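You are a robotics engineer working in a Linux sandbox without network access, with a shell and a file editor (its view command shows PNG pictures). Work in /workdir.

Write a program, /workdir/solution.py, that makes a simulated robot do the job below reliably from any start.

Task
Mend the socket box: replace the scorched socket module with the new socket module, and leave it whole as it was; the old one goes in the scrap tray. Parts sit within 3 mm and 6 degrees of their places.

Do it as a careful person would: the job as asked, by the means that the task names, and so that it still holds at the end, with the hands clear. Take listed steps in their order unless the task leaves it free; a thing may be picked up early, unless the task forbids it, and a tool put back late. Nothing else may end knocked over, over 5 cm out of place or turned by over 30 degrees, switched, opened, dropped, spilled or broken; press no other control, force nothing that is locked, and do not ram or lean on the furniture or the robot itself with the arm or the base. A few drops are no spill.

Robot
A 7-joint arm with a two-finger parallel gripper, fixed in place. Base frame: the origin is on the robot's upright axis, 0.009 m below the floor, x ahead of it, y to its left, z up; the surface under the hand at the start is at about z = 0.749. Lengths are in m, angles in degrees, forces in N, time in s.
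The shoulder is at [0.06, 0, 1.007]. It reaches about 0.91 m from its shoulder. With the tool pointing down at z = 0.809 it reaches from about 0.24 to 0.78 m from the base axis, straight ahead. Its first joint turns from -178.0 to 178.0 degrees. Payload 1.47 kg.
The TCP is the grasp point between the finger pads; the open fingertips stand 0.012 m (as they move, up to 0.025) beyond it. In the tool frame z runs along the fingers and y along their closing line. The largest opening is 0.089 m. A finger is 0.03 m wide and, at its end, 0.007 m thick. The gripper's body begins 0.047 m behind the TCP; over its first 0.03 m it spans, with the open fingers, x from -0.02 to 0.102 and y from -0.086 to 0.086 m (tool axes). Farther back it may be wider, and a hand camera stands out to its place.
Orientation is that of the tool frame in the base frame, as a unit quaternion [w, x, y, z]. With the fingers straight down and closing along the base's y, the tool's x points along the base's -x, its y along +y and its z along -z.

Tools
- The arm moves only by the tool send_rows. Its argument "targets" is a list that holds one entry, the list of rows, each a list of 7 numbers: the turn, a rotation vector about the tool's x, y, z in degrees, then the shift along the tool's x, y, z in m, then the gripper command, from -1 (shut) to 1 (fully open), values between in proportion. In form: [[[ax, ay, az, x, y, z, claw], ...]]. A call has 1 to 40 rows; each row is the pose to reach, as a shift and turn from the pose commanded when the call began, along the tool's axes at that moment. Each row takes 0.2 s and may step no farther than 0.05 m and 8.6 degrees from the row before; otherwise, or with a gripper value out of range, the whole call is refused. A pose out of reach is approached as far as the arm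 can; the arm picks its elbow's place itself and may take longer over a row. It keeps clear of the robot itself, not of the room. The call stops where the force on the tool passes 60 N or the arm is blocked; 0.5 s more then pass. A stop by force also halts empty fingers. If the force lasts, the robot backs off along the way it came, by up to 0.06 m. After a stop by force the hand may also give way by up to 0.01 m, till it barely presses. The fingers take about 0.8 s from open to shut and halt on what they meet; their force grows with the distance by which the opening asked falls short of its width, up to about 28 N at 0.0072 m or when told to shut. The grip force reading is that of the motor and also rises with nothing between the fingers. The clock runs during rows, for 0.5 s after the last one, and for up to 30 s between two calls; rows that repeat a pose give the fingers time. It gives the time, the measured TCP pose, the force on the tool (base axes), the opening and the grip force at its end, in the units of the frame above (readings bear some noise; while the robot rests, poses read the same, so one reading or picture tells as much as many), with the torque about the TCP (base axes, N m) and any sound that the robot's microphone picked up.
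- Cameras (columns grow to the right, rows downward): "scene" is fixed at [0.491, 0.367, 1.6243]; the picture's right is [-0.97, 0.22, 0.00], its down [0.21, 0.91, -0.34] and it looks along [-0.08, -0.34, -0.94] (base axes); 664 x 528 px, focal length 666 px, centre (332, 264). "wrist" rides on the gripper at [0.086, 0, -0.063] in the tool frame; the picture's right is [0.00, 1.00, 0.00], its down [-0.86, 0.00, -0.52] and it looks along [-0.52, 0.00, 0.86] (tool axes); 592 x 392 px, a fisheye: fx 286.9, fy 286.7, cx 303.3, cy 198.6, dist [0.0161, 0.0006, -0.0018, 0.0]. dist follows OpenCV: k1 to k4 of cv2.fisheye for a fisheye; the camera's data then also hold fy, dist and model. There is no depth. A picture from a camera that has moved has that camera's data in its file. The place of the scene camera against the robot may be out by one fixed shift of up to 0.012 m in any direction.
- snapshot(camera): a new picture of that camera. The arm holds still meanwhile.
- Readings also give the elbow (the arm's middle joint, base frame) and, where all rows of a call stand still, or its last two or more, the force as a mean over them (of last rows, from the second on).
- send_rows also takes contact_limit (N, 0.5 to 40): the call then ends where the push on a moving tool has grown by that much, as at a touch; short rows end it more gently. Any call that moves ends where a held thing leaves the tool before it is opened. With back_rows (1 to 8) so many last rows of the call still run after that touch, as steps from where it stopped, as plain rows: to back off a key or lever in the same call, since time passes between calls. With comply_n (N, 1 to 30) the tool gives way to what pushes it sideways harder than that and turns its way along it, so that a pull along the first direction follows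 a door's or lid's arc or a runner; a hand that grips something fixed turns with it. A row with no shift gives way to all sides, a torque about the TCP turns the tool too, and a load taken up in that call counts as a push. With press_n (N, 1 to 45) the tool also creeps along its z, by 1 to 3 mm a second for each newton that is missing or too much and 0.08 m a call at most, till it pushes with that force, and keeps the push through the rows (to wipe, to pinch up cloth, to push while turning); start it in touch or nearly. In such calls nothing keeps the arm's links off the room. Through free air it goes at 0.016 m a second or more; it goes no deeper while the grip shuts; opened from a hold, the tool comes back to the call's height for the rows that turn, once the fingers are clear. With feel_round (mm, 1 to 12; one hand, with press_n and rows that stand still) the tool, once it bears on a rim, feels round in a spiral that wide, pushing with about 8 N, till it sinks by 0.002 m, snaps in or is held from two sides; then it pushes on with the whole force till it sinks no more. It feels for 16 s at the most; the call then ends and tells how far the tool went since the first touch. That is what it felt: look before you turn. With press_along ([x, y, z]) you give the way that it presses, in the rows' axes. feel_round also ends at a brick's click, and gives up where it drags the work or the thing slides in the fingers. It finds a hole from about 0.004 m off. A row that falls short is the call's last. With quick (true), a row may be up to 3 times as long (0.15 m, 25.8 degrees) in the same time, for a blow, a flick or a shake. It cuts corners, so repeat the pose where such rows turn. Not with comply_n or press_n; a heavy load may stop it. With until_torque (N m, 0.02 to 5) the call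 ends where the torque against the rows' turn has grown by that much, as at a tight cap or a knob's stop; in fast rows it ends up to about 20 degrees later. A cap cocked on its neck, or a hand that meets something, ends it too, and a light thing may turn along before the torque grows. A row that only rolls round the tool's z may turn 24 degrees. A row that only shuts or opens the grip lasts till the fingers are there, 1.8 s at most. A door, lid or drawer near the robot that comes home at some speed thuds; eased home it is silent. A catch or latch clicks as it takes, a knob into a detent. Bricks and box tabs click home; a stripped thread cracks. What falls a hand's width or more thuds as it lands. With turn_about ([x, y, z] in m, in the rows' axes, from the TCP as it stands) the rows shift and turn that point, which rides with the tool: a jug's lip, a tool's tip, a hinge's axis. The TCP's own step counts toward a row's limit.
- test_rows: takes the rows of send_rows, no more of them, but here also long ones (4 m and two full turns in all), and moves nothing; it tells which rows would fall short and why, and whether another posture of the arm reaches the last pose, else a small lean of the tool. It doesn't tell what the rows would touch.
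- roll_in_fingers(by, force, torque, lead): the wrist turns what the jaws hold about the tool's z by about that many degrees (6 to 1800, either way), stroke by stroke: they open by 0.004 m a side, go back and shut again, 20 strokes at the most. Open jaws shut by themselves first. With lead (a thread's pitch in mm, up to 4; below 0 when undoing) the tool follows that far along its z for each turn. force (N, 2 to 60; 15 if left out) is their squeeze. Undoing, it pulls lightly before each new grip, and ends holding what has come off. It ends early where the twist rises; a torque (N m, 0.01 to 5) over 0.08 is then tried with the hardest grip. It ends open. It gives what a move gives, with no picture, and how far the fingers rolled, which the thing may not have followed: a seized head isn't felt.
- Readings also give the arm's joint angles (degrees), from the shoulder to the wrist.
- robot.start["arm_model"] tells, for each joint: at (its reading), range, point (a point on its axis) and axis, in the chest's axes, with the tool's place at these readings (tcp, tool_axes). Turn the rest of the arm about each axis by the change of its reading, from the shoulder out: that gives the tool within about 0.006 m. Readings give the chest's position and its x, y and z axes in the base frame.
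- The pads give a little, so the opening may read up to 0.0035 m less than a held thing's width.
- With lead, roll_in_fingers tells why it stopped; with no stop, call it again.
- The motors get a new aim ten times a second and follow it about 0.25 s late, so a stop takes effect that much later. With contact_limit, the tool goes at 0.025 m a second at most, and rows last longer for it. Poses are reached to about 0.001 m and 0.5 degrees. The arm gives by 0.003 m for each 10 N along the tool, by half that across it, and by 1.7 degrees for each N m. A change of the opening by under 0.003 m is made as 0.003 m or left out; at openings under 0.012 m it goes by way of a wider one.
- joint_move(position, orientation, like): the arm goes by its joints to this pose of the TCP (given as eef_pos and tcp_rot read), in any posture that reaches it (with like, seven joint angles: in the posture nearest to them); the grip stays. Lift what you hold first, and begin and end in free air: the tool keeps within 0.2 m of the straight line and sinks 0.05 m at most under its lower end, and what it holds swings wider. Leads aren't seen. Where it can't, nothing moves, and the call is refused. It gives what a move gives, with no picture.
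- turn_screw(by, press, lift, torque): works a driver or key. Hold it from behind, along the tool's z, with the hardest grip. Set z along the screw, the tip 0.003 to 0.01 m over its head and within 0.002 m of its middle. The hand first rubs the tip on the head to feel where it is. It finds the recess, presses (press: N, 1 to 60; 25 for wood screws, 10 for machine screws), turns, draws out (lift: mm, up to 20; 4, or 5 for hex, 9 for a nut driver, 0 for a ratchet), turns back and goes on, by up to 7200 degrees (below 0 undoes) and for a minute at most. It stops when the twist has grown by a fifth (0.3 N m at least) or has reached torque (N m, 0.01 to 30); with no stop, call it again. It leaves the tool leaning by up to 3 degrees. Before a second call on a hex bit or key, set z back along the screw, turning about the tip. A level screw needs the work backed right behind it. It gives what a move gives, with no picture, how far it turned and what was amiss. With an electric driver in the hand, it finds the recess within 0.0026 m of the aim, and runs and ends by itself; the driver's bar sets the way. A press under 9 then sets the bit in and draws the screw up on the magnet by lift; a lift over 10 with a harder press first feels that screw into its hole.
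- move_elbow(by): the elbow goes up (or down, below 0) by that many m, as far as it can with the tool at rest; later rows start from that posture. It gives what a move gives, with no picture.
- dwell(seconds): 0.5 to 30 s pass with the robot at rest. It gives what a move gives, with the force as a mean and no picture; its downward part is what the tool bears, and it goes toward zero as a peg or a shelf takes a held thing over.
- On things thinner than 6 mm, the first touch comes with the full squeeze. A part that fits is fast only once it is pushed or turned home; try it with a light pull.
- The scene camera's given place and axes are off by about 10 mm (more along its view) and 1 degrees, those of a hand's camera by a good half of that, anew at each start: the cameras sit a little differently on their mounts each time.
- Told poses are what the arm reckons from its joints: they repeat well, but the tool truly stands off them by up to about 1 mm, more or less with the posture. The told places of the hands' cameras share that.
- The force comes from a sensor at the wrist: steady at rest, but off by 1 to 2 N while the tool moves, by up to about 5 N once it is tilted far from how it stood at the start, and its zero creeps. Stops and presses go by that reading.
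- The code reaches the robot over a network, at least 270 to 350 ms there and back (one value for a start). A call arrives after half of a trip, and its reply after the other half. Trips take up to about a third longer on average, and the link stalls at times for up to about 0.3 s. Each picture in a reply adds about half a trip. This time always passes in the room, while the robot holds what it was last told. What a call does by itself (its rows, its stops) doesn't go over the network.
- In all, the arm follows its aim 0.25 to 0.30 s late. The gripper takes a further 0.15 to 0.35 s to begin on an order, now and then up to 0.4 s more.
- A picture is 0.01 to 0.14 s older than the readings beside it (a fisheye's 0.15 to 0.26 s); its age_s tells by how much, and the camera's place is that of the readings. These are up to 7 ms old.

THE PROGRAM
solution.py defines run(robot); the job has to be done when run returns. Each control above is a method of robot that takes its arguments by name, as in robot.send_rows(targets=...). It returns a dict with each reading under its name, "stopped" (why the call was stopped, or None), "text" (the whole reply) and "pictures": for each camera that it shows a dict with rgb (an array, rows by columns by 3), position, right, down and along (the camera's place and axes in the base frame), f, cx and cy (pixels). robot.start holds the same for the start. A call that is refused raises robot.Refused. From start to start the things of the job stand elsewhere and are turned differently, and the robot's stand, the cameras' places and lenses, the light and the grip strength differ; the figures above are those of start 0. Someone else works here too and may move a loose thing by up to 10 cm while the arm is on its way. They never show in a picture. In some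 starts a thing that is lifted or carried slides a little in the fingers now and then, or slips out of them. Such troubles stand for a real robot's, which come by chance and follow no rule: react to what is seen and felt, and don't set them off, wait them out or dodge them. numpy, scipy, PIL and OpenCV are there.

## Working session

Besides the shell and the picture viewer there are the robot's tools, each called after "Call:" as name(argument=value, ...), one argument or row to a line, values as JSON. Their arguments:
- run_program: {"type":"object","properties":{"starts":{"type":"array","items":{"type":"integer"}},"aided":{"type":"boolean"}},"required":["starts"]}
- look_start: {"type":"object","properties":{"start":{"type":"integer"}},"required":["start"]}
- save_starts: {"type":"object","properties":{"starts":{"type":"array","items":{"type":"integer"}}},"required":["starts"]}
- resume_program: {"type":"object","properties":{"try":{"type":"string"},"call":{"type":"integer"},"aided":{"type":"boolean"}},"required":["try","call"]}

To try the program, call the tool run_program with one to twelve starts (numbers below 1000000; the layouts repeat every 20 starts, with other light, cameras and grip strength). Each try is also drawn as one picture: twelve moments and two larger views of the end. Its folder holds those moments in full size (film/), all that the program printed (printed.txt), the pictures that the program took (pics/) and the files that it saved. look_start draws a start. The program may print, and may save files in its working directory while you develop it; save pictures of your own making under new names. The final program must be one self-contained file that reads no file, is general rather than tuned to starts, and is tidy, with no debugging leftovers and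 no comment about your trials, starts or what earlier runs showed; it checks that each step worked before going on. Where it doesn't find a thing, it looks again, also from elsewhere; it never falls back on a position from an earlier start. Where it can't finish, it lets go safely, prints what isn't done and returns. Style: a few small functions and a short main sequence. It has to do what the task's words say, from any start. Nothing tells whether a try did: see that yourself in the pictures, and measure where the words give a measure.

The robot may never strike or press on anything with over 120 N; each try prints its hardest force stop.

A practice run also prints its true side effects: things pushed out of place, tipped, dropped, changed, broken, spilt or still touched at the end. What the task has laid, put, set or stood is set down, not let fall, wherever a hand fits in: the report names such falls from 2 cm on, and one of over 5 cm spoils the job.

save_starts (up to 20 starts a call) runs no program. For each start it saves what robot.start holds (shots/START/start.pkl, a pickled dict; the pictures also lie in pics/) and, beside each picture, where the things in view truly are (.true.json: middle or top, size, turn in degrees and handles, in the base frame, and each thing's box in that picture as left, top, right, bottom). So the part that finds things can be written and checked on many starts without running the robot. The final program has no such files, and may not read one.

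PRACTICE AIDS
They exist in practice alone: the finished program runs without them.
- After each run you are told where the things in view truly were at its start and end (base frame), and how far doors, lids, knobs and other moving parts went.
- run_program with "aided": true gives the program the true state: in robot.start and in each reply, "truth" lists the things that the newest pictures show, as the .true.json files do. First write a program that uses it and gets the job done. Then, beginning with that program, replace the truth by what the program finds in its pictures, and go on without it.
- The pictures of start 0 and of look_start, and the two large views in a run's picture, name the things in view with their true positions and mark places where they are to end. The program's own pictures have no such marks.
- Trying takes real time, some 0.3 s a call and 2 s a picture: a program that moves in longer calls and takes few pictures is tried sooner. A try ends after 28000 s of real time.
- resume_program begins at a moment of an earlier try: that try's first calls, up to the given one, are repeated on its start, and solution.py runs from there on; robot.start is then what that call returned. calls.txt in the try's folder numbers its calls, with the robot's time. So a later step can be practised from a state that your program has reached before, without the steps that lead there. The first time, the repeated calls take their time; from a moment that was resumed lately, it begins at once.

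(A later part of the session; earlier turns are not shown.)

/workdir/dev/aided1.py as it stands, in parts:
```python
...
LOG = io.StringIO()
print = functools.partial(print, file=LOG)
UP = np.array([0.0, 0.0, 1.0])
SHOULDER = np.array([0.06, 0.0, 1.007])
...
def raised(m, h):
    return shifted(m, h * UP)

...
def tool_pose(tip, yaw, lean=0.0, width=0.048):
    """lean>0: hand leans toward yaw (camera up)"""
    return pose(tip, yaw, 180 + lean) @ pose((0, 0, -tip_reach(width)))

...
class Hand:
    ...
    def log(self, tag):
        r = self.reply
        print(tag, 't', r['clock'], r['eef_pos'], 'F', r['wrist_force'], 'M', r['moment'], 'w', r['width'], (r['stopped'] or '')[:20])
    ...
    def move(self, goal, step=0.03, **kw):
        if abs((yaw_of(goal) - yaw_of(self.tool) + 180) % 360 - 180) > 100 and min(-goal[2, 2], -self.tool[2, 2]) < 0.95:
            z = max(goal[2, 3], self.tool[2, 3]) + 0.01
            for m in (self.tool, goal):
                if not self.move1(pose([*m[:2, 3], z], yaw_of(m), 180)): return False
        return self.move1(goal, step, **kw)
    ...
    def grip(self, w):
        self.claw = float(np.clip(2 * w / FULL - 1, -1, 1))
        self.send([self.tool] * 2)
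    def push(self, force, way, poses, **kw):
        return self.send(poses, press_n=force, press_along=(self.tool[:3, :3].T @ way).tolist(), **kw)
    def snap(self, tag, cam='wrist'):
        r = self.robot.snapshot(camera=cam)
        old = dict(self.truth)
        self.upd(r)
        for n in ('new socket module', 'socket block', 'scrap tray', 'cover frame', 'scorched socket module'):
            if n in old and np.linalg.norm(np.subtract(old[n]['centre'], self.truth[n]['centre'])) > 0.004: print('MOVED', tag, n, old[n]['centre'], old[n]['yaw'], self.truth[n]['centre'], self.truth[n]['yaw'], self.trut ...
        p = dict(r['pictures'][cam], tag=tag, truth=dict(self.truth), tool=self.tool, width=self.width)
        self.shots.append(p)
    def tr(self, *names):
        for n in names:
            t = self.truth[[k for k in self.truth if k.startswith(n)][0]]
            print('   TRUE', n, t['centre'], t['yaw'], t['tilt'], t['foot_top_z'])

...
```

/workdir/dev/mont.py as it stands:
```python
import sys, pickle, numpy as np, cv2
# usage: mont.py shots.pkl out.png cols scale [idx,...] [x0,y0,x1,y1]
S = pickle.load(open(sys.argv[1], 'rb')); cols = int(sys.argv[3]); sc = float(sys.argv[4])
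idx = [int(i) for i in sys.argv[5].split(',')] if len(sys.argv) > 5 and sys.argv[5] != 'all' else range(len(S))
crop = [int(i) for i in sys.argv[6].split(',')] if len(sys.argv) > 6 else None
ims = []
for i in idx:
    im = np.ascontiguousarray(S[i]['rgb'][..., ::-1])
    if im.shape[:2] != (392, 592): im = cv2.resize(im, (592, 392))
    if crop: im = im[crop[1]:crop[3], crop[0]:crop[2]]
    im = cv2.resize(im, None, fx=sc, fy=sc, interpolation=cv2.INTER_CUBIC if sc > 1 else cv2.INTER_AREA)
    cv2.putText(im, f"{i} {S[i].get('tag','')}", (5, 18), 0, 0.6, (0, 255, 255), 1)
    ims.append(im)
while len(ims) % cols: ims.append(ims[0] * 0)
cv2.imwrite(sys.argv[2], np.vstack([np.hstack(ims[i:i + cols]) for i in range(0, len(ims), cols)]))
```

Call:
run_program(
  starts=[0,1,2,3,4,9,11,12],
  aided=true,
)

```text
start 0: the program ran to its end; ended at 242 s after 125 calls; force stops 0; side effects: none; picture: runs/013_start0/film.png
truly, at the start (base frame, m): switch module middle [0.568, 0.113, 0.825], turned -84.0 degrees; new socket module middle [0.455, -0.028, 0.762], turned 104.0 degrees; lamp module middle [0.573, 0.061, 0.825], turned -84.0 degrees; cover frame middle [0.571, 0.087, 0.831], turned -84.0 degrees; scorched socket module middle [0.571, 0.087, 0.825], turned -84.0 degrees; mod scrap top [0.55, 0.299, 0.753], turned -84.0 degrees; socket block middle [0.571, 0.087, 0.786], turned -84.0 degrees; rubber damper middle [0.55, -0.163, 0.754], turned 96.0 degrees; scrap tray middle [0.55, 0.299, 0.762], turned -84.0 degrees
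truly, at the end (base frame, m): switch module middle [0.563, 0.114, 0.825], turned -85.0 degrees; new socket module middle [0.566, 0.088, 0.83], turned -85.0 degrees; lamp module middle [0.568, 0.062, 0.826], turned -85.0 degrees; cover frame middle [0.565, 0.09, 0.835], turned -85.0 degrees; scorched socket module middle [0.549, 0.299, 0.768], turned -84.0 degrees; mod scrap top [0.551, 0.299, 0.753], turned -84.0 degrees; socket block middle [0.566, 0.088, 0.786], turned -85.0 degrees; scrap tray middle [0.551, 0.299, 0.762], turned -84.0 degrees; rubber damper middle [0.609, -0.157, 0.754], turned 96.0 degrees; rubber damper middle [0.55, -0.163, 0.754], turned 96.0 degrees; rubber damper middle [0.614, -0.207, 0.754], turned 96.0 degrees; rubber damper middle [0.555, -0.213, 0.754], turned 96.0 degrees; square fan middle [0.609, -0.311, 0.762], turned -81.0 degrees

start 1: the program ran to its end; ended at 230 s after 122 calls; force stops 0; side effects: none; picture: runs/013_start1/film.png
truly, at the start (base frame, m): switch module middle [0.47, 0.509, 0.819], turned -47.0 degrees; new socket module middle [0.443, 0.276, 0.755], turned 12.0 degrees; lamp module middle [0.507, 0.471, 0.819], turned -47.0 degrees; cover frame middle [0.489, 0.49, 0.824], turned -47.0 degrees; scorched socket module middle [0.489, 0.49, 0.819], turned -47.0 degrees; mod scrap top [0.343, 0.645, 0.747], turned -47.0 degrees; socket block middle [0.489, 0.49, 0.78], turned -47.0 degrees; scrap tray middle [0.343, 0.645, 0.755], turned -47.0 degrees; rubber damper middle [0.625, 0.279, 0.748], turned 133.0 degrees
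truly, at the end (base frame, m): switch module middle [0.468, 0.51, 0.819], turned -47.0 degrees; new socket module middle [0.486, 0.491, 0.824], turned -47.0 degrees; lamp module middle [0.504, 0.472, 0.819], turned -47.0 degrees; cover frame middle [0.487, 0.49, 0.829], turned -47.0 degrees; scorched socket module middle [0.343, 0.646, 0.762], turned -47.0 degrees; mod scrap top [0.343, 0.645, 0.747], turned -47.0 degrees; socket block middle [0.486, 0.491, 0.78], turned -47.0 degrees; scrap tray middle [0.343, 0.645, 0.755], turned -47.0 degrees; rubber damper middle [0.669, 0.32, 0.748], turned 133.0 degrees; rubber damper middle [0.625, 0.279, 0.748], turned 133.0 degrees; rubber damper middle [0.703, 0.284, 0.748], turned 133.0 degrees; rubber damper middle [0.659, 0.243, 0.748], turned 133.0 degrees; square fan middle [0.763, 0.199, 0.755], turned -44.0 degrees

start 2: the program ran to its end; ended at 237 s after 122 calls; force stops 0; side effects: none; picture: runs/013_start2/film.png
truly, at the start (base frame, m): switch module middle [0.521, -0.073, 0.813], turned -90.0 degrees; new socket module middle [0.637, -0.259, 0.75], turned 69.0 degrees; lamp module middle [0.521, -0.126, 0.813], turned -90.0 degrees; cover frame middle [0.521, -0.1, 0.819], turned -90.0 degrees; scorched socket module middle [0.521, -0.1, 0.813], turned -90.0 degrees; mod scrap top [0.521, 0.113, 0.741], turned -90.0 degrees; socket block middle [0.521, -0.1, 0.774], turned -90.0 degrees; rubber damper middle [0.476, -0.347, 0.742], turned 90.0 degrees; rubber damper middle [0.536, -0.347, 0.742], turned 90.0 degrees; rubber damper middle [0.476, -0.397, 0.742], turned 90.0 degrees; scrap tray middle [0.521, 0.113, 0.75], turned -90.0 degrees; rubber damper middle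 [0.536, -0.397, 0.742], turned 90.0 degrees; square fan middle [0.521, -0.5, 0.75], turned -87.0 degrees
truly, at the end (base frame, m): switch module middle [0.518, -0.074, 0.813], turned -91.0 degrees; new socket module middle [0.518, -0.1, 0.818], turned -90.0 degrees; lamp module middle [0.517, -0.127, 0.813], turned -90.0 degrees; cover frame middle [0.517, -0.1, 0.823], turned -90.0 degrees; scorched socket module middle [0.521, 0.113, 0.756], turned -90.0 degrees; mod scrap top [0.521, 0.114, 0.741], turned -90.0 degrees; socket block middle [0.517, -0.1, 0.774], turned -90.0 degrees; scrap tray middle [0.521, 0.114, 0.75], turned -90.0 degrees; rubber damper middle [0.536, -0.347, 0.742], turned 90.0 degrees; rubber damper middle [0.476, -0.347, 0.742], turned 90.0 degrees; square fan middle [0.521, -0.5, 0.75], turned -87.0 degrees

start 3: the program ran to its end; ended at 211 s after 111 calls; force stops 0; side effects: none; picture: runs/013_start3/film.png
truly, at the start (base frame, m): switch module middle [0.532, 0.01, 0.814], turned -95.0 degrees; new socket module middle [0.4, -0.148, 0.751], turned -86.0 degrees; lamp module middle [0.527, -0.043, 0.814], turned -95.0 degrees; cover frame middle [0.53, -0.017, 0.82], turned -95.0 degrees; scorched socket module middle [0.53, -0.017, 0.814], turned -95.0 degrees; mod scrap top [0.547, 0.196, 0.742], turned -95.0 degrees; socket block middle [0.53, -0.017, 0.775], turned -95.0 degrees; scrap tray middle [0.547, 0.196, 0.751], turned -95.0 degrees
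truly, at the end (base frame, m): switch module middle [0.53, 0.01, 0.814], turned -95.0 degrees; new socket module middle [0.528, -0.016, 0.819], turned -95.0 degrees; lamp module middle [0.525, -0.042, 0.815], turned -96.0 degrees; cover frame middle [0.527, -0.014, 0.824], turned -95.0 degrees; scorched socket module middle [0.548, 0.195, 0.757], turned -95.0 degrees; mod scrap top [0.547, 0.196, 0.742], turned -95.0 degrees; socket block middle [0.527, -0.016, 0.775], turned -95.0 degrees; scrap tray middle [0.547, 0.196, 0.751], turned -95.0 degrees; rubber damper middle [0.524, -0.264, 0.743], turned 85.0 degrees; rubber damper middle [0.464, -0.259, 0.743], turned 85.0 degrees; rubber damper middle [0.52, -0.314, 0.743], turned 85.0 degrees; rubber damper middle [0.46, -0.309, 0.743], turned 85.0 degrees; square fan middle [0.496, -0.415, 0.751], turned -92.0 degrees

start 4: the program ran to its end; ended at 227 s after 122 calls; force stops 0; side effects: none; picture: runs/013_start4/film.png
truly, at the start (base frame, m): switch module middle [0.593, -0.025, 0.814], turned -89.0 degrees; new socket module middle [0.467, -0.185, 0.751], turned -59.0 degrees; lamp module middle [0.594, -0.078, 0.814], turned -89.0 degrees; cover frame middle [0.594, -0.051, 0.82], turned -89.0 degrees; scorched socket module middle [0.594, -0.051, 0.814], turned -89.0 degrees; mod scrap top [0.59, 0.162, 0.742], turned -89.0 degrees; socket block middle [0.594, -0.051, 0.775], turned -89.0 degrees; scrap tray middle [0.59, 0.162, 0.751], turned -89.0 degrees
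truly, at the end (base frame, m): switch module middle [0.587, -0.024, 0.814], turned -89.0 degrees; new socket module middle [0.588, -0.051, 0.814], turned -89.0 degrees; lamp module middle [0.588, -0.077, 0.814], turned -89.0 degrees; cover frame middle [0.588, -0.051, 0.82], turned -89.0 degrees; scorched socket module middle [0.588, 0.161, 0.757], turned -89.0 degrees; mod scrap top [0.59, 0.162, 0.742], turned -89.0 degrees; socket block middle [0.588, -0.051, 0.775], turned -89.0 degrees; scrap tray middle [0.59, 0.162, 0.751], turned -89.0 degrees; rubber damper middle [0.614, -0.298, 0.743], turned 91.0 degrees; rubber damper middle [0.554, -0.299, 0.743], turned 91.0 degrees; rubber damper middle [0.615, -0.348, 0.743], turned 91.0 degrees; rubber damper middle [0.555, -0.349, 0.743], turned 91.0 degrees; square fan middle [0.602, -0.451, 0.751], turned -86.0 degrees

start 9: the program crashed; ended at 117 s after 63 calls; force stops 0; side effects: mod base is still touched; picture: runs/013_start9/film.png
truly, at the start (base frame, m): switch module middle [0.587, -0.096, 0.819], turned -94.0 degrees; new socket module middle [0.747, -0.275, 0.755], turned 160.0 degrees; lamp module middle [0.583, -0.149, 0.819], turned -94.0 degrees; cover frame middle [0.585, -0.123, 0.824], turned -94.0 degrees; scorched socket module middle [0.585, -0.123, 0.819], turned -94.0 degrees; mod scrap top [0.601, 0.09, 0.747], turned -94.0 degrees; socket block middle [0.585, -0.123, 0.78], turned -94.0 degrees; scrap tray middle [0.601, 0.09, 0.755], turned -94.0 degrees; rubber damper middle [0.522, -0.366, 0.748], turned 86.0 degrees
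truly, at the end (base frame, m): switch module middle [0.629, -0.103, 0.819], turned -80.0 degrees; new socket module middle [0.685, -0.27, 0.755], turned 130.0 degrees; lamp module middle [0.639, -0.155, 0.819], turned -79.0 degrees; cover frame middle [0.441, 0.089, 0.75], turned -94.0 degrees; scorched socket module middle [0.601, 0.089, 0.762], turned -94.0 degrees; mod scrap top [0.601, 0.09, 0.747], turned -94.0 degrees; socket block middle [0.634, -0.129, 0.78], turned -79.0 degrees; rubber damper middle [0.519, -0.416, 0.748], turned 86.0 degrees; scrap tray middle [0.601, 0.09, 0.755], turned -94.0 degrees; square fan middle [0.556, -0.522, 0.755], turned -91.0 degrees
Traceback (most recent call last):
  File "solution.py", line 242, in run
    job(robot, hand)
    ~~~^^^^^^^^^^^^^
  File "solution.py", line 197, in job
    hand.move(m @ grasp, 0.007); hand.grip(0); hand.log('grip tip')
    ~~~~~~~~~^^^^^^^^^^^^^^^^^^
  File "solution.py", line 75, in move
    return self.move1(goal, step, **kw)
           ~~~~~~~~~~^^^^^^^^^^^^^^^^^^
  File "solution.py", line 90, in move1
    if self.send(path[k:k + chunk], **kw)['stopped']:
       ~~~~~~~~~^^^^^^^^^^^^^^^^^^^^^^^^^
  File "solution.py", line 69, in send
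    return self.note(self.robot.send_rows(targets=[np.array(rows).tolist()], **kw))
                     ~~~~~~~~~~~~~~~~~~~~^^^^^^^^^^^^^^^^^^^^^^^^^^^^^^^^^^^^^^^^^
Refused: row 1 steps farther than a row can; nothing moved

start 11: the program ran to its end; ended at 240 s after 115 calls; force stops 0; side effects: none; picture: runs/013_start11/film.png
truly, at the start (base frame, m): switch module middle [0.542, 0.423, 0.822], turned -54.0 degrees; new socket module middle [0.503, 0.282, 0.758], turned -90.0 degrees; lamp module middle [0.573, 0.38, 0.822], turned -54.0 degrees; cover frame middle [0.558, 0.402, 0.827], turned -54.0 degrees; scorched socket module middle [0.558, 0.402, 0.822], turned -54.0 degrees; mod scrap top [0.432, 0.574, 0.75], turned -54.0 degrees; socket block middle [0.558, 0.402, 0.783], turned -54.0 degrees; scrap tray middle [0.432, 0.574, 0.758], turned -54.0 degrees
truly, at the end (base frame, m): switch module middle [0.541, 0.424, 0.822], turned -53.0 degrees; new socket module middle [0.557, 0.403, 0.827], turned -53.0 degrees; lamp module middle [0.573, 0.382, 0.822], turned -53.0 degrees; cover frame middle [0.557, 0.401, 0.832], turned -53.0 degrees; scorched socket module middle [0.433, 0.573, 0.765], turned -54.0 degrees; mod scrap top [0.433, 0.575, 0.75], turned -54.0 degrees; socket block middle [0.557, 0.403, 0.783], turned -53.0 degrees; scrap tray middle [0.433, 0.575, 0.758], turned -54.0 degrees; rubber damper middle [0.715, 0.211, 0.751], turned 126.0 degrees; rubber damper middle [0.666, 0.176, 0.751], turned 126.0 degrees; rubber damper middle [0.744, 0.17, 0.751], turned 126.0 degrees; rubber damper middle [0.696, 0.135, 0.751], turned 126.0 degrees; square fan middle [0.793, 0.078, 0.758], turned -51.0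 degrees

start 12: the program crashed; ended at 109 s after 59 calls; force stops 0; side effects: mod base was pushed out of place; picture: runs/013_start12/film.png
truly, at the start (base frame, m): switch module middle [0.459, 0.422, 0.811], turned -45.0 degrees; new socket module middle [0.702, 0.335, 0.748], turned -129.0 degrees; lamp module middle [0.497, 0.385, 0.811], turned -45.0 degrees; cover frame middle [0.478, 0.403, 0.817], turned -45.0 degrees; scorched socket module middle [0.478, 0.403, 0.811], turned -45.0 degrees; mod scrap top [0.327, 0.553, 0.739], turned -45.0 degrees; socket block middle [0.478, 0.403, 0.772], turned -45.0 degrees; scrap tray middle [0.327, 0.553, 0.747], turned -45.0 degrees; rubber damper middle [0.622, 0.198, 0.74], turned 135.0 degrees
truly, at the end (base frame, m): switch module middle [0.584, 0.436, 0.811], turned -46.0 degrees; new socket module middle [0.717, 0.419, 0.748], turned -136.0 degrees; lamp module middle [0.62, 0.397, 0.811], turned -46.0 degrees; cover frame middle [0.224, 0.433, 0.742], turned -45.0 degrees; scorched socket module middle [0.328, 0.554, 0.754], turned -45.0 degrees; mod scrap top [0.327, 0.553, 0.739], turned -45.0 degrees; socket block middle [0.602, 0.416, 0.772], turned -46.0 degrees; rubber damper middle [0.622, 0.198, 0.74], turned 135.0 degrees; rubber damper middle [0.664, 0.24, 0.74], turned 135.0 degrees; rubber damper middle [0.658, 0.162, 0.74], turned 135.0 degrees; rubber damper middle [0.7, 0.205, 0.74], turned 135.0 degrees; scrap tray middle [0.327, 0.553, 0.747], turned -45.0 degrees; square fan middle [0.762, 0.122, 0.747], turned -42.0 degrees
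Traceback (most recent call last):
  File "solution.py", line 242, in run
    job(robot, hand)
    ~~~^^^^^^^^^^^^^
  File "solution.py", line 197, in job
    hand.move(m @ grasp, 0.007); hand.grip(0); hand.log('grip tip')
    ~~~~~~~~~^^^^^^^^^^^^^^^^^^
  File "solution.py", line 75, in move
    return self.move1(goal, step, **kw)
           ~~~~~~~~~~^^^^^^^^^^^^^^^^^^
  File "solution.py", line 90, in move1
    if self.send(path[k:k + chunk], **kw)['stopped']:
       ~~~~~~~~~^^^^^^^^^^^^^^^^^^^^^^^^^
  File "solution.py", line 69, in send
    return self.note(self.robot.send_rows(targets=[np.array(rows).tolist()], **kw))
                     ~~~~~~~~~~~~~~~~~~~~^^^^^^^^^^^^^^^^^^^^^^^^^^^^^^^^^^^^^^^^^
Refused: row 1 steps farther than a row can; nothing moved
```

```bash
cd /workdir; f(){ sed -E 's/ t [0-9.]+ \[[^]]*\]//; s/stopped in row.*//' $1 | grep -v -E "settle|TRUE|MOVED"; }; f runs/013_start4/log.txt | cut -c1-230 | tail -22; echo; f runs/013_start0/log.txt | cut -c1-230 | tail -18; for s in 0 1 2 3 4 9 11 12; do echo $s $(grep -E "^rock" runs/013_start$s/log.txt | awk '{print $2}') '|' $(grep -E "^(touch|feel|press|ease)" runs/013_start$s/log.txt | awk '{print ($1=="press")?$2":"$3:$1$2}'); done; grep -h '!!' runs/013_start*/log.txt | grep -v -E "'pop'\}|feel|felt" | cut -c1-170 | awk 'NR<=8'; grep -E "MOVED (survey|calib|new lying|frame lying|open box)" runs/013_start*/log.txt
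```

```text
new set F [0.1, -0.1, 0.4] M [0.03, -0.02, 0.0] w 0.048 
grip tip F [0.2, -0.2, 0.3] M [0.03, 0.01, -0.01] w 0.048 
new stood F [-0.4, -0.3, 0.4] M [0.03, -0.01, -0.03] w 0.048 
grip new F [-0.1, -0.4, 0.0] M [0.06, -0.02, -0.02] w 0.048 
touch 10.7 F [-0.3, 0.1, 1.6] M [0.01, -0.02, -0.02] w 0.048 
press 8 9.6 F [-0.7, 0.5, 7.0] M [0.07, -0.02, -0.03] w 0.048 
press 12 6.0 F [-4.8, 0.7, 11.5] M [0.11, 0.15, 0.03] w 0.048 
press 16 5.1 F [-5.6, 0.2, 15.2] M [0.12, 0.18, 0.07] w 0.048 
press 20 4.3 F [-7.5, 0.5, 20.0] M [0.17, 0.26, 0.08] w 0.048 
  !! 163.1 {'heard': 'snap'} 0.048
press 25 0.2 F [-9.5, 1.0, 27.4] M [0.23, 0.72, -0.01] w 0.048 
press 30 0.2 F [-10.0, 1.8, 30.4] M [0.35, 0.42, 0.43] w 0.048 
ease 0.3 F [3.6, -0.3, -1.0] M [0.08, -0.1, 0.04] w 0.048 
grip frame F [-0.2, -0.4, 0.1] M [0.06, -0.04, 0.0] w 0.0601 
touch 6.3 F [-0.1, -0.2, 0.8] M [0.03, -0.05, -0.01] w 0.0601 
  !! 213.3 {'the tool went since the first touch': [-0.0032, -0.0006, 0.0]} 0.0601
feel 6.0 F [4.7, 0.2, 7.6] M [0.21, -0.18, -0.06] w 0.0601 
press 8 6.0 F [5.0, 0.2, 7.6] M [0.2, -0.14, 0.05] w 0.0601 
  !! 217.5 {'heard': 'snap'} 0.0601
press 14 5.0 F [3.4, 1.1, 12.4] M [0.23, -0.06, -0.02] w 0.0601 
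press 20 5.0 F [-0.4, 1.5, 19.6] M [0.25, 0.07, -0.05] w 0.0601 
ease 5.0 F [7.2, 0.6, 1.4] M [0.24, -0.28, -0.07] w 0.0601 

new stood F [-0.2, -0.3, 0.7] M [0.1, -0.04, 0.01] w 0.048 
grip new F [-0.1, -0.6, 0.2] M [0.1, -0.04, 0.02] w 0.048 
touch 11.4 F [-0.3, -0.3, 1.8] M [0.06, 0.1, 0.0] w 0.048 
press 8 10.4 F [-2.1, -0.6, 6.9] M [0.06, 0.15, -0.01] w 0.048 
press 12 10.0 F [-4.2, -0.9, 11.6] M [0.06, 0.21, -0.03] w 0.048 
press 16 9.1 F [-5.7, -1.0, 16.0] M [0.05, 0.28, -0.04] w 0.048 
press 20 5.7 F [-7.5, -1.4, 20.2] M [0.07, 0.31, -0.06] w 0.048 
press 25 5.3 F [-9.3, -1.7, 24.7] M [0.07, 0.32, -0.13] w 0.048 
press 30 4.4 F [-12.0, -2.3, 30.1] M [0.01, 0.42, -0.14] w 0.048 
ease 5.6 F [-0.1, -0.2, 0.7] M [0.08, 0.08, 0.0] w 0.048 
grip frame F [0.1, -0.4, 0.2] M [0.06, 0.0, -0.01] w 0.0601 
touch 5.4 F [0.0, -0.5, 0.8] M [0.08, 0.02, -0.01] w 0.0601 
  !! 229.2 {'the tool went since the first touch': [-0.0058, 0.0026, -0.0005]} 0.0601
feel 4.8 F [-0.2, -2.6, 8.9] M [0.06, 0.0, 0.18] w 0.0601 
press 8 4.8 F [0.8, -1.8, 6.8] M [0.01, -0.01, -0.03] w 0.0601 
press 14 4.8 F [-2.1, -2.7, 13.1] M [0.0, 0.08, -0.01] w 0.0601 
press 20 4.4 F [-4.1, -2.3, 18.7] M [-0.07, 0.16, -0.01] w 0.0601 
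ease 4.9 F [3.5, -1.0, 0.6] M [0.05, -0.03, 0.03] w 0.0601 
0 29.2 2.1 2.4 11.1 43.9 | touch11.4 8:10.4 12:10.0 16:9.1 20:5.7 25:5.3 30:4.4 ease5.6 touch5.4 feel4.8 8:4.8 14:4.8 20:4.4 ease4.9
1 31.1 1.7 2.2 7.2 36.4 | touch10.9 8:10.1 12:9.2 16:5.3 20:5.3 25:2.9 30:-2.3 ease-2.2 touch4.9 feel4.0 8:4.0 14:4.0 20:3.8 ease3.8
2 29.4 2.9 7.8 35.1 | touch17.3 feel10.2 8:9.5 12:8.8 16:8.3 20:4.7 25:1.2 30:-1.7 ease-0.9 touch10.0 feel4.8 8:4.6 14:4.6 20:4.0 ease4.1
3 29.3 2.2 2.6 12.0 45.1 | touch11.1 8:9.1 12:7.9 16:4.3 20:3.9 25:3.9 30:0.5 ease1.7 touch9.0 feel3.8 8:3.8 14:3.8 20:3.4 ease3.7
4 29.8 3.2 11.5 40.9 | touch10.7 8:9.6 12:6.0 16:5.1 20:4.3 25:0.2 30:0.2 ease0.3 touch6.3 feel6.0 8:6.0 14:5.0 20:5.0 ease5.0
9 31.9 2.1 2.7 11.9 45.8 |
11 31.2 2.0 2.2 7.8 42.3 | touch13.9 feel12.2 8:12.2 12:11.7 16:8.0 20:7.5 25:7.1 30:7.0 ease7.8 touch9.7 feel4.5 8:4.5 14:4.4 20:4.3 ease4.1
12 23.9 11.1 43.6 |
  !! 34.0 {'stopped in row 4': 'the held thing left the tool; the commanded pose is now the measured one'} 0.0085
  !! 229.2 {'the tool went since the first touch': [-0.0058, 0.0026, -0.0005]} 0.0601
  !! 216.8 {'the tool went since the first touch': [-0.0003, 0.003, -0.0008]} 0.06
  !! 30.2 {'heard': 'thud', 'stopped in row 9': 'the held thing left the tool; the commanded pose is now the measured one'} 0.0401
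  !! 171.2 {'the tool went since the first touch': [0.0005, -0.0008, -0.0011]} 0.0481
  !! 226.6 {'the tool went since the first touch': [-0.0012, 0.0007, -0.0047]} 0.06
  !! 108.1 {'out of reach, approached as far as the arm can': 'row 25 (row 25: the arm is stretched; short by 0.009 m and 2.0 degrees)'} 0.0601
  !! 159.7 {'the tool went since the first touch': [-0.0017, 0.0018, -0.0068], 'stopped in row 6': 'it sank and bears again, or is held from two sides; the commanded pose
runs/013_start12/log.txt:MOVED new lying new socket module [0.702, 0.335, 0.748] -129.0 [0.665, 0.383, 0.748] -162.0 90
runs/013_start2/log.txt:MOVED frame lying cover frame [0.361, 0.102, 0.745] -90.0 [0.27, 0.094, 0.745] -128.0 0
runs/013_start9/log.txt:MOVED new lying new socket module [0.747, -0.275, 0.755] 160.0 [0.687, -0.267, 0.756] -135.0 90
```

```bash
cd /workdir; sed -n 4,14p runs/013_start0/log.txt | cut -c1-200; echo; sed -n 4,32p runs/013_start12/log.txt | grep -v settle| cut -c1-200; grep -h '!!' runs/013_start*/log.txt | grep -v -E "'pop'\}|went since|out of reach" | cut -c1-170;  python3 dev/mont.py runs/013_start12/shots.pkl v/a.png 3 1 5,6,11;python3 dev/mont.py runs/013_start0/shots.pkl v/b.png 3 1 5,15,16; python3 dev/mont.py runs/013_start2/shots.pkl v/c.png 3 1 16,18,19; python3 -c "
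import cv2,numpy as np
cv2.imwrite('v/a.png',np.vstack([cv2.imread('v/%s.png'%k) for k in 'abc']))"
```

```text
grip frame t 25.0 [0.571, 0.087, 0.8462] F [-0.3, -0.2, 0.0] M [0.02, -0.07, -0.01] w 0.0605 
  !! 27.9 {'heard': 'pop'} 0.0605
rock 29.2 t 27.9 [0.5707, 0.0873, 0.8754] F [-0.1, -0.1, -0.2] M [0.01, -0.01, -0.01] w 0.0605 
MOVED frame held cover frame [0.571, 0.087, 0.831] -84.0 [0.571, 0.086, 0.865] -84.0 0
   TRUE cover [0.571, 0.086, 0.865] -84.0 0 [0.858, 0.873]
   TRUE lamp [0.573, 0.061, 0.825] -84.0 0 [0.81, 0.84]
  !! 34.0 {'stopped in row 4': 'the held thing left the tool; the commanded pose is now the measured one'} 0.0085
frame set t 37.4 [0.3901, 0.269, 0.7739] F [-0.3, -0.1, 0.5] M [0.04, -0.05, -0.01] w 0.0 stopped in row 13: t
MOVED frame parked cover frame [0.571, 0.086, 0.865] -84.0 [0.388, 0.273, 0.757] -84.0 0
settle 0 [-0.12  0.06  0.12]
grip old t 49.9 [0.5707, 0.0833, 0.8528] F [0.0, -0.6, 0.0] M [0.04, 0.06, 0.01] w 0.048 

grip frame t 21.9 [0.4779, 0.4033, 0.8319] F [0.1, -0.1, 0.5] M [0.01, 0.02, 0.01] w 0.0605 
  !! 24.8 {'heard': 'pop'} 0.0605
rock 23.9 t 24.8 [0.4781, 0.4034, 0.8558] F [0.1, -0.2, 0.1] M [0.03, 0.02, 0.0] w 0.0605 
MOVED frame held cover frame [0.478, 0.403, 0.817] -45.0 [0.478, 0.404, 0.852] -44.0 0
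   TRUE cover [0.478, 0.404, 0.852] -44.0 0 [0.844, 0.859]
   TRUE lamp [0.497, 0.385, 0.811] -45.0 0 [0.796, 0.826]
frame set t 33.2 [0.2233, 0.4327, 0.758] F [-0.1, 0.5, 0.8] M [0.01, 0.03, 0.0] w 0.0605 stopped in row 8: th
MOVED frame parked cover frame [0.478, 0.404, 0.852] -44.0 [0.224, 0.433, 0.742] -45.0 0
grip old t 48.9 [0.4809, 0.4003, 0.8396] F [0.4, 0.0, -0.4] M [0.06, 0.1, 0.02] w 0.0481 
  !! 51.7 {'heard': 'pop'} 0.0481
rock 11.1 t 51.7 [0.4812, 0.4016, 0.8507] F [-1.0, 0.4, 0.6] M [0.07, 0.11, -0.03] w 0.0481 
rock 43.6 t 54.6 [0.4813, 0.4005, 0.8832] F [0.1, -0.3, -0.4] M [0.06, 0.07, -0.02] w 0.0481 
MOVED old held scorched socket module [0.478, 0.403, 0.811] -45.0 [0.477, 0.404, 0.854] -45.0 0
   TRUE scorched [0.477, 0.404, 0.854] -45.0 0 [0.839, 0.87]
   TRUE lamp [0.497, 0.385, 0.811] -45.0 0 [0.796, 0.826]
MOVED over tray scorched socket module [0.477, 0.404, 0.854] -45.0 [0.328, 0.554, 0.854] -45.0 0
old set t 63.2 [0.3303, 0.5518, 0.7828] F [0.5, -0.8, 0.6] M [0.08, 0.08, -0.02] w 0.0481 stopped in row 8: th
MOVED in tray scorched socket module [0.328, 0.554, 0.854] -45.0 [0.328, 0.554, 0.754] -45.0 0
   TRUE scorched [0.328, 0.554, 0.754] -45.0 0 [0.739, 0.769]
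MOVED new lying new socket module [0.702, 0.335, 0.748] -129.0 [0.665, 0.383, 0.748] -162.0 90
grip new t 78.0 [0.6991, 0.3313, 0.7642] F [0.2, -0.2, 0.1] M [0.01, 0.02, 0.02] w 0.0 
new set t 87.3 [0.3756, 0.266, 0.7616] F [0.2, -0.4, 0.5] M [0.03, 0.02, -0.01] w 0.0 stopped in row 9: th
MOVED new at spot new socket module [0.665, 0.383, 0.748] -162.0 [0.662, 0.386, 0.748] -138.0 90
   TRUE new [0.662, 0.386, 0.748] -138.0 90 [0.735, 0.76]
  !! 108.1 {'out of reach, approached as far as the arm can': 'row 25 (row 25: the arm is stretched; short by 0.009 m and 2.0 degrees)'} 0.0601
  !! 34.0 {'stopped in row 4': 'the held thing left the tool; the commanded pose is now the measured one'} 0.0085
  !! 30.2 {'heard': 'thud', 'stopped in row 9': 'the held thing left the tool; the commanded pose is now the measured one'} 0.0401
  !! 163.1 {'heard': 'snap'} 0.048
  !! 217.5 {'heard': 'snap'} 0.0601
```

View /workdir/v/a.png

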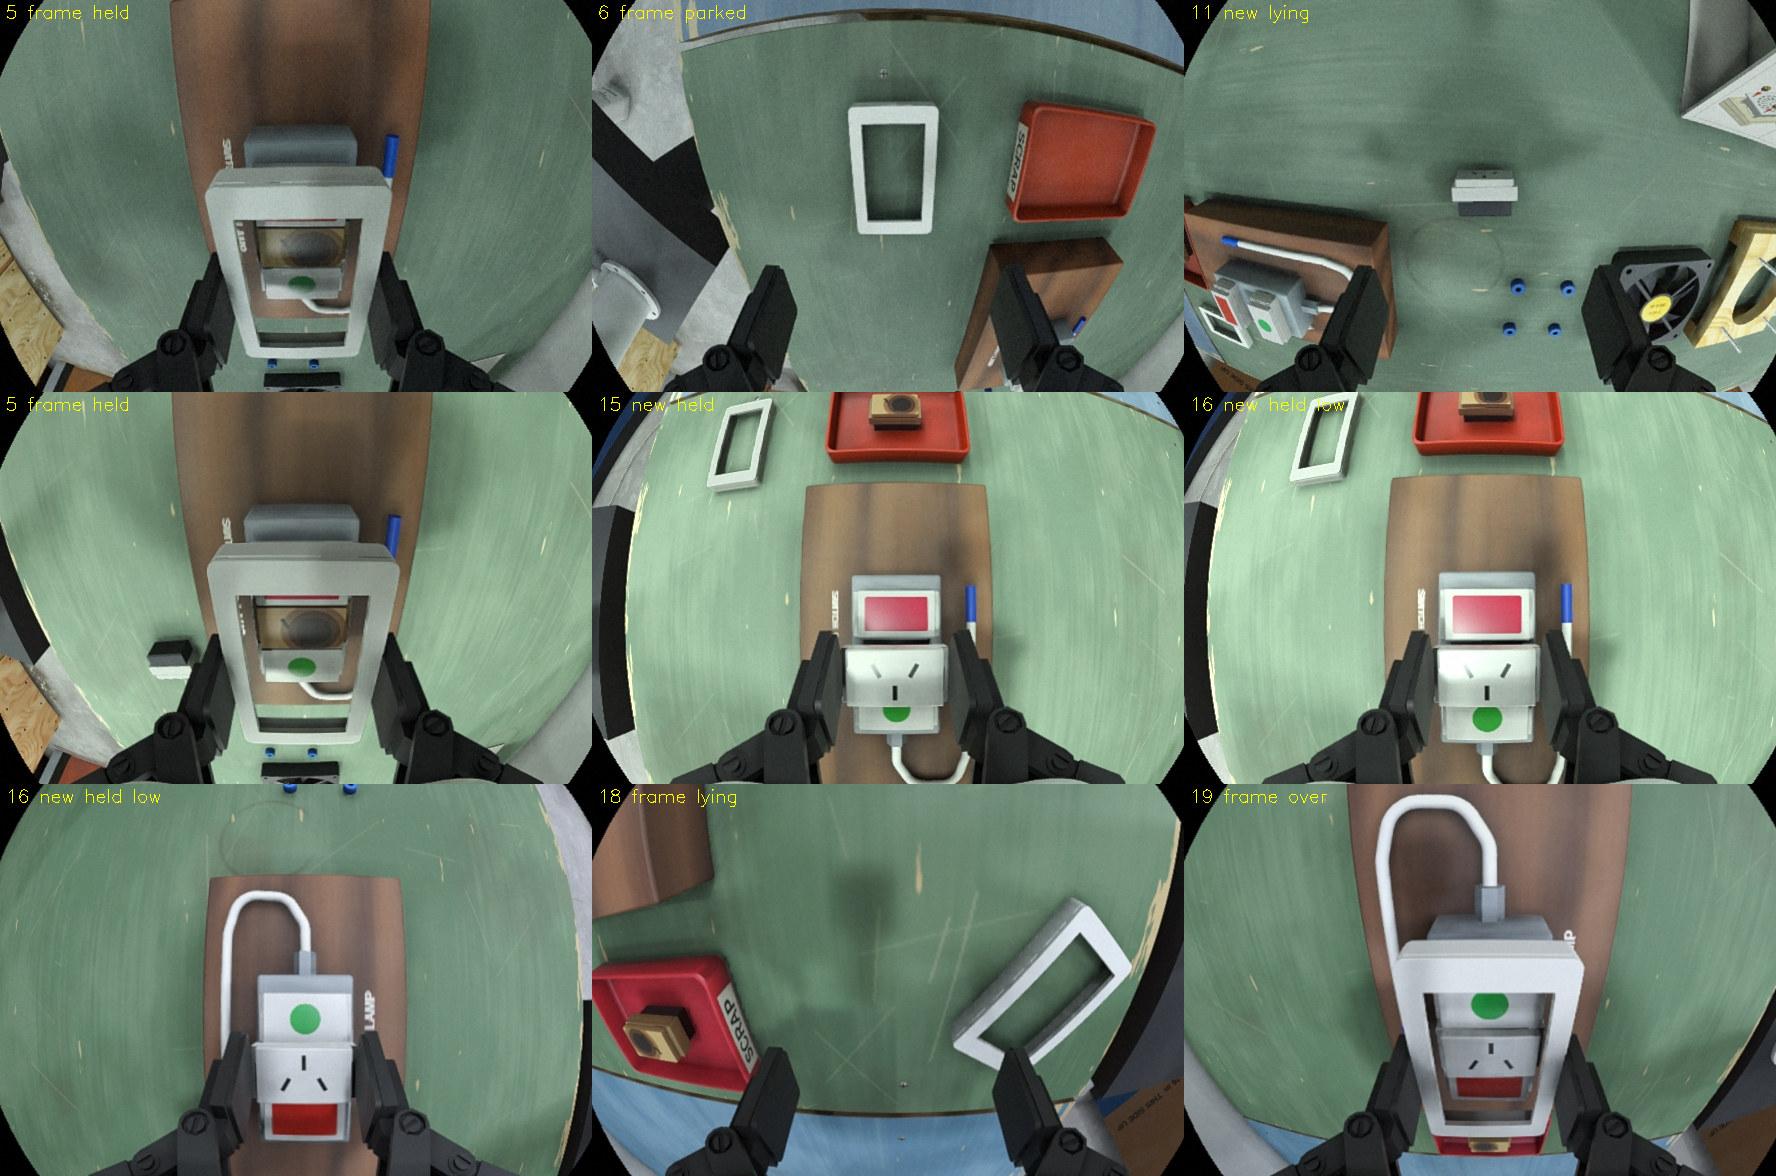

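```bash
cd /workdir; grep -l thud runs/013_start*/log.txt; grep -B4 -A3 thud runs/013_start*/log.txt -h | cut -c1-200; sed -n 14,21p runs/013_start0/calls.txt; sed -n 12,21p runs/013_start11/calls.txt; grep -E "MOVED new|grip new" runs/013_start9/log.txt; python3 - <<'EOF'
import pickle,numpy as np
for s in (9,12,2):
  S=pickle.load(open(f'/workdir/runs/013_start{s}/shots.pkl','rb'))
  for p in S:
    if 'lying' in p['tag']: print(s,p['tag'],np.round(p['tool'][:3,3],3),p['truth']['new socket module']['centre'],p['truth']['cover frame']['centre'])
EOF
```

```text
runs/013_start11/log.txt
rock 31.2 t 25.7 [0.557, 0.4021, 0.8746] F [0.1, -0.3, -0.3] M [0.03, 0.02, 0.0] w 0.06 
MOVED frame held cover frame [0.558, 0.402, 0.827] -54.0 [0.558, 0.401, 0.863] -54.0 1
   TRUE cover [0.558, 0.401, 0.863] -54.0 1 [0.855, 0.87]
   TRUE lamp [0.573, 0.38, 0.822] -54.0 0 [0.806, 0.837]
  !! 30.2 {'heard': 'thud', 'stopped in row 9': 'the held thing left the tool; the commanded pose is now the measured one'} 0.0401
frame set t 34.1 [0.3103, 0.4688, 0.7699] F [0.1, -0.1, 0.2] M [-0.01, 0.02, 0.0] w 0.0 stopped in row 7: th
MOVED frame parked cover frame [0.558, 0.401, 0.863] -54.0 [0.306, 0.469, 0.753] -54.0 0
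settle 2 [ 0.24 -0.18  0.24]
14 25.0 s send_rows
15 27.9 s send_rows
16 28.9 s send_rows
17 29.5 s snapshot
18 32.3 s send_rows
19 34.0 s send_rows
20 37.4 s send_rows
21 39.9 s send_rows
12 22.8 s send_rows
13 25.7 s send_rows
14 26.8 s send_rows
15 27.1 s snapshot
16 30.2 s send_rows
17 31.9 s send_rows
18 34.1 s send_rows
19 36.3 s send_rows
20 38.0 s send_rows
21 38.3 s snapshot
MOVED new lying new socket module [0.747, -0.275, 0.755] 160.0 [0.687, -0.267, 0.756] -135.0 90
grip new t 87.1 [0.7431, -0.2737, 0.7716] F [-0.2, -0.3, 0.1] M [0.04, -0.04, 0.02] w 0.0 
MOVED new at spot new socket module [0.687, -0.267, 0.756] -135.0 [0.67, -0.265, 0.755] 156.0 90
9 new lying [ 0.743 -0.273  0.882] [0.747, -0.275, 0.755] [0.441, 0.089, 0.75]
9 new lying [ 0.744 -0.275  0.812] [0.687, -0.267, 0.756] [0.441, 0.089, 0.75]
12 new lying [0.699 0.331 0.874] [0.702, 0.335, 0.748] [0.224, 0.433, 0.742]
12 new lying [0.7   0.333 0.805] [0.665, 0.383, 0.748] [0.224, 0.433, 0.742]
2 new lying [ 0.636 -0.26   0.874] [0.637, -0.259, 0.75] [0.361, 0.102, 0.745]
2 new lying [ 0.638 -0.258  0.804] [0.637, -0.259, 0.75] [0.361, 0.102, 0.745]
2 frame lying [0.361 0.101 0.8  ] [0.521, -0.101, 0.819] [0.27, 0.094, 0.745]
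```

```bash
cd /workdir; grep -E "^touch" runs/013_start0/log.txt | cut -c1-40; grep -E " 1(5[0-9]|6[0-9])\.[0-9] s" runs/013_start0/calls.txt | tr '\n' ';'; python3 - <<'EOF'
s=open('/workdir/dev/aided1.py').read()
s=s[:s.index('def job')].replace("print = functools.partial(print, file=LOG)\n","")
open('/workdir/dev/lib1.py','w').write(s)
EOF
cat dev/lib1.py > solution.py; cat >> solution.py <<'EOF'
def run(robot):
    hand = Hand(robot); hand.claw = -1
    hand.snap('a'); hand.tr('new', 'socket')
    c = np.array([0.571, 0.0875, 0.8232])
    for F in (8, 12):
        try:
            hand.push(F, -UP, [hand.tool] * 6, comply_n=2); hand.log('press %d' % F)
        except robot.Refused as e:
            print(e); hand.push(F, -UP, [hand.tool] * 6); hand.log('press %d' % F)
    hand.push(1, -UP, [hand.tool] * 4); hand.log('ease')
    hand.grip(0.06); hand.move(raised(hand.tool, 0.04)); hand.snap('a'); hand.tr('new', 'socket')
    g = tool_pose(c + [0, 0, 0.017], -174, 0, 0)
    hand.move(raised(g, 0.04)); hand.grip(0)
    hand.move(raised(g, 0.015)); hand.move(raised(g, -0.003), 0.002, contact_limit=3); hand.log('touch %.1f' % ((hand.tool[2, 3] - g[2, 3]) * 1000))
    for F in (15, 20, 25, 30, 35, 40, 45):
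        r = hand.push(F, -UP, [hand.tool] * 6); hand.log('press %d %.1f' % (F, (hand.tool[2, 3] - g[2, 3]) * 1000))
        if r.get('heard'): break
    hand.move(raised(g, 0.03)); hand.log('up'); hand.snap('a'); hand.tr('new', 'socket')
    hand.move(raised(g, 0.008)); hand.move(raised(g, -0.003), 0.002, contact_limit=3); hand.log('touch %.1f' % ((hand.tool[2, 3] - g[2, 3]) * 1000))
    hand.move(raised(g, -0.02), 0.002, contact_limit=30); hand.log('limit %.1f' % ((hand.tool[2, 3] - g[2, 3]) * 1000))
    hand.snap('a'); hand.tr('new', 'socket')
    try:
        hand.push(40, -UP, [hand.tool] * 8, comply_n=2); hand.log('press comply')
    except robot.Refused as e: print(e)
    hand.move(raised(g, 0.03)); hand.log('up'); hand.snap('a'); hand.tr('new', 'socket')
    print(robot.test_rows(targets=[[[0, 0, 0, 0.5, 0, 0, 1]]]))
    print(robot.test_rows(targets=[[[0, 0, 0, 0.05, 0, 0, 1]]]))
EOF
```

```text
touch 11.4 t 170.5 [0.5711, 0.0835, 0.86
touch 5.4 t 211.8 [0.5712, 0.0867, 0.851
79 151.0 s send_rows;80 155.8 s send_rows;81 157.9 s send_rows;82 160.2 s send_rows;83 161.2 s send_rows;84 161.6 s snapshot;85 163.2 s send_rows;86 164.3 s send_rows;87 165.4 s send_rows;88 166.5 s send_rows;89 167.6 s send_rows;90 167.9 s snapshot;
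```

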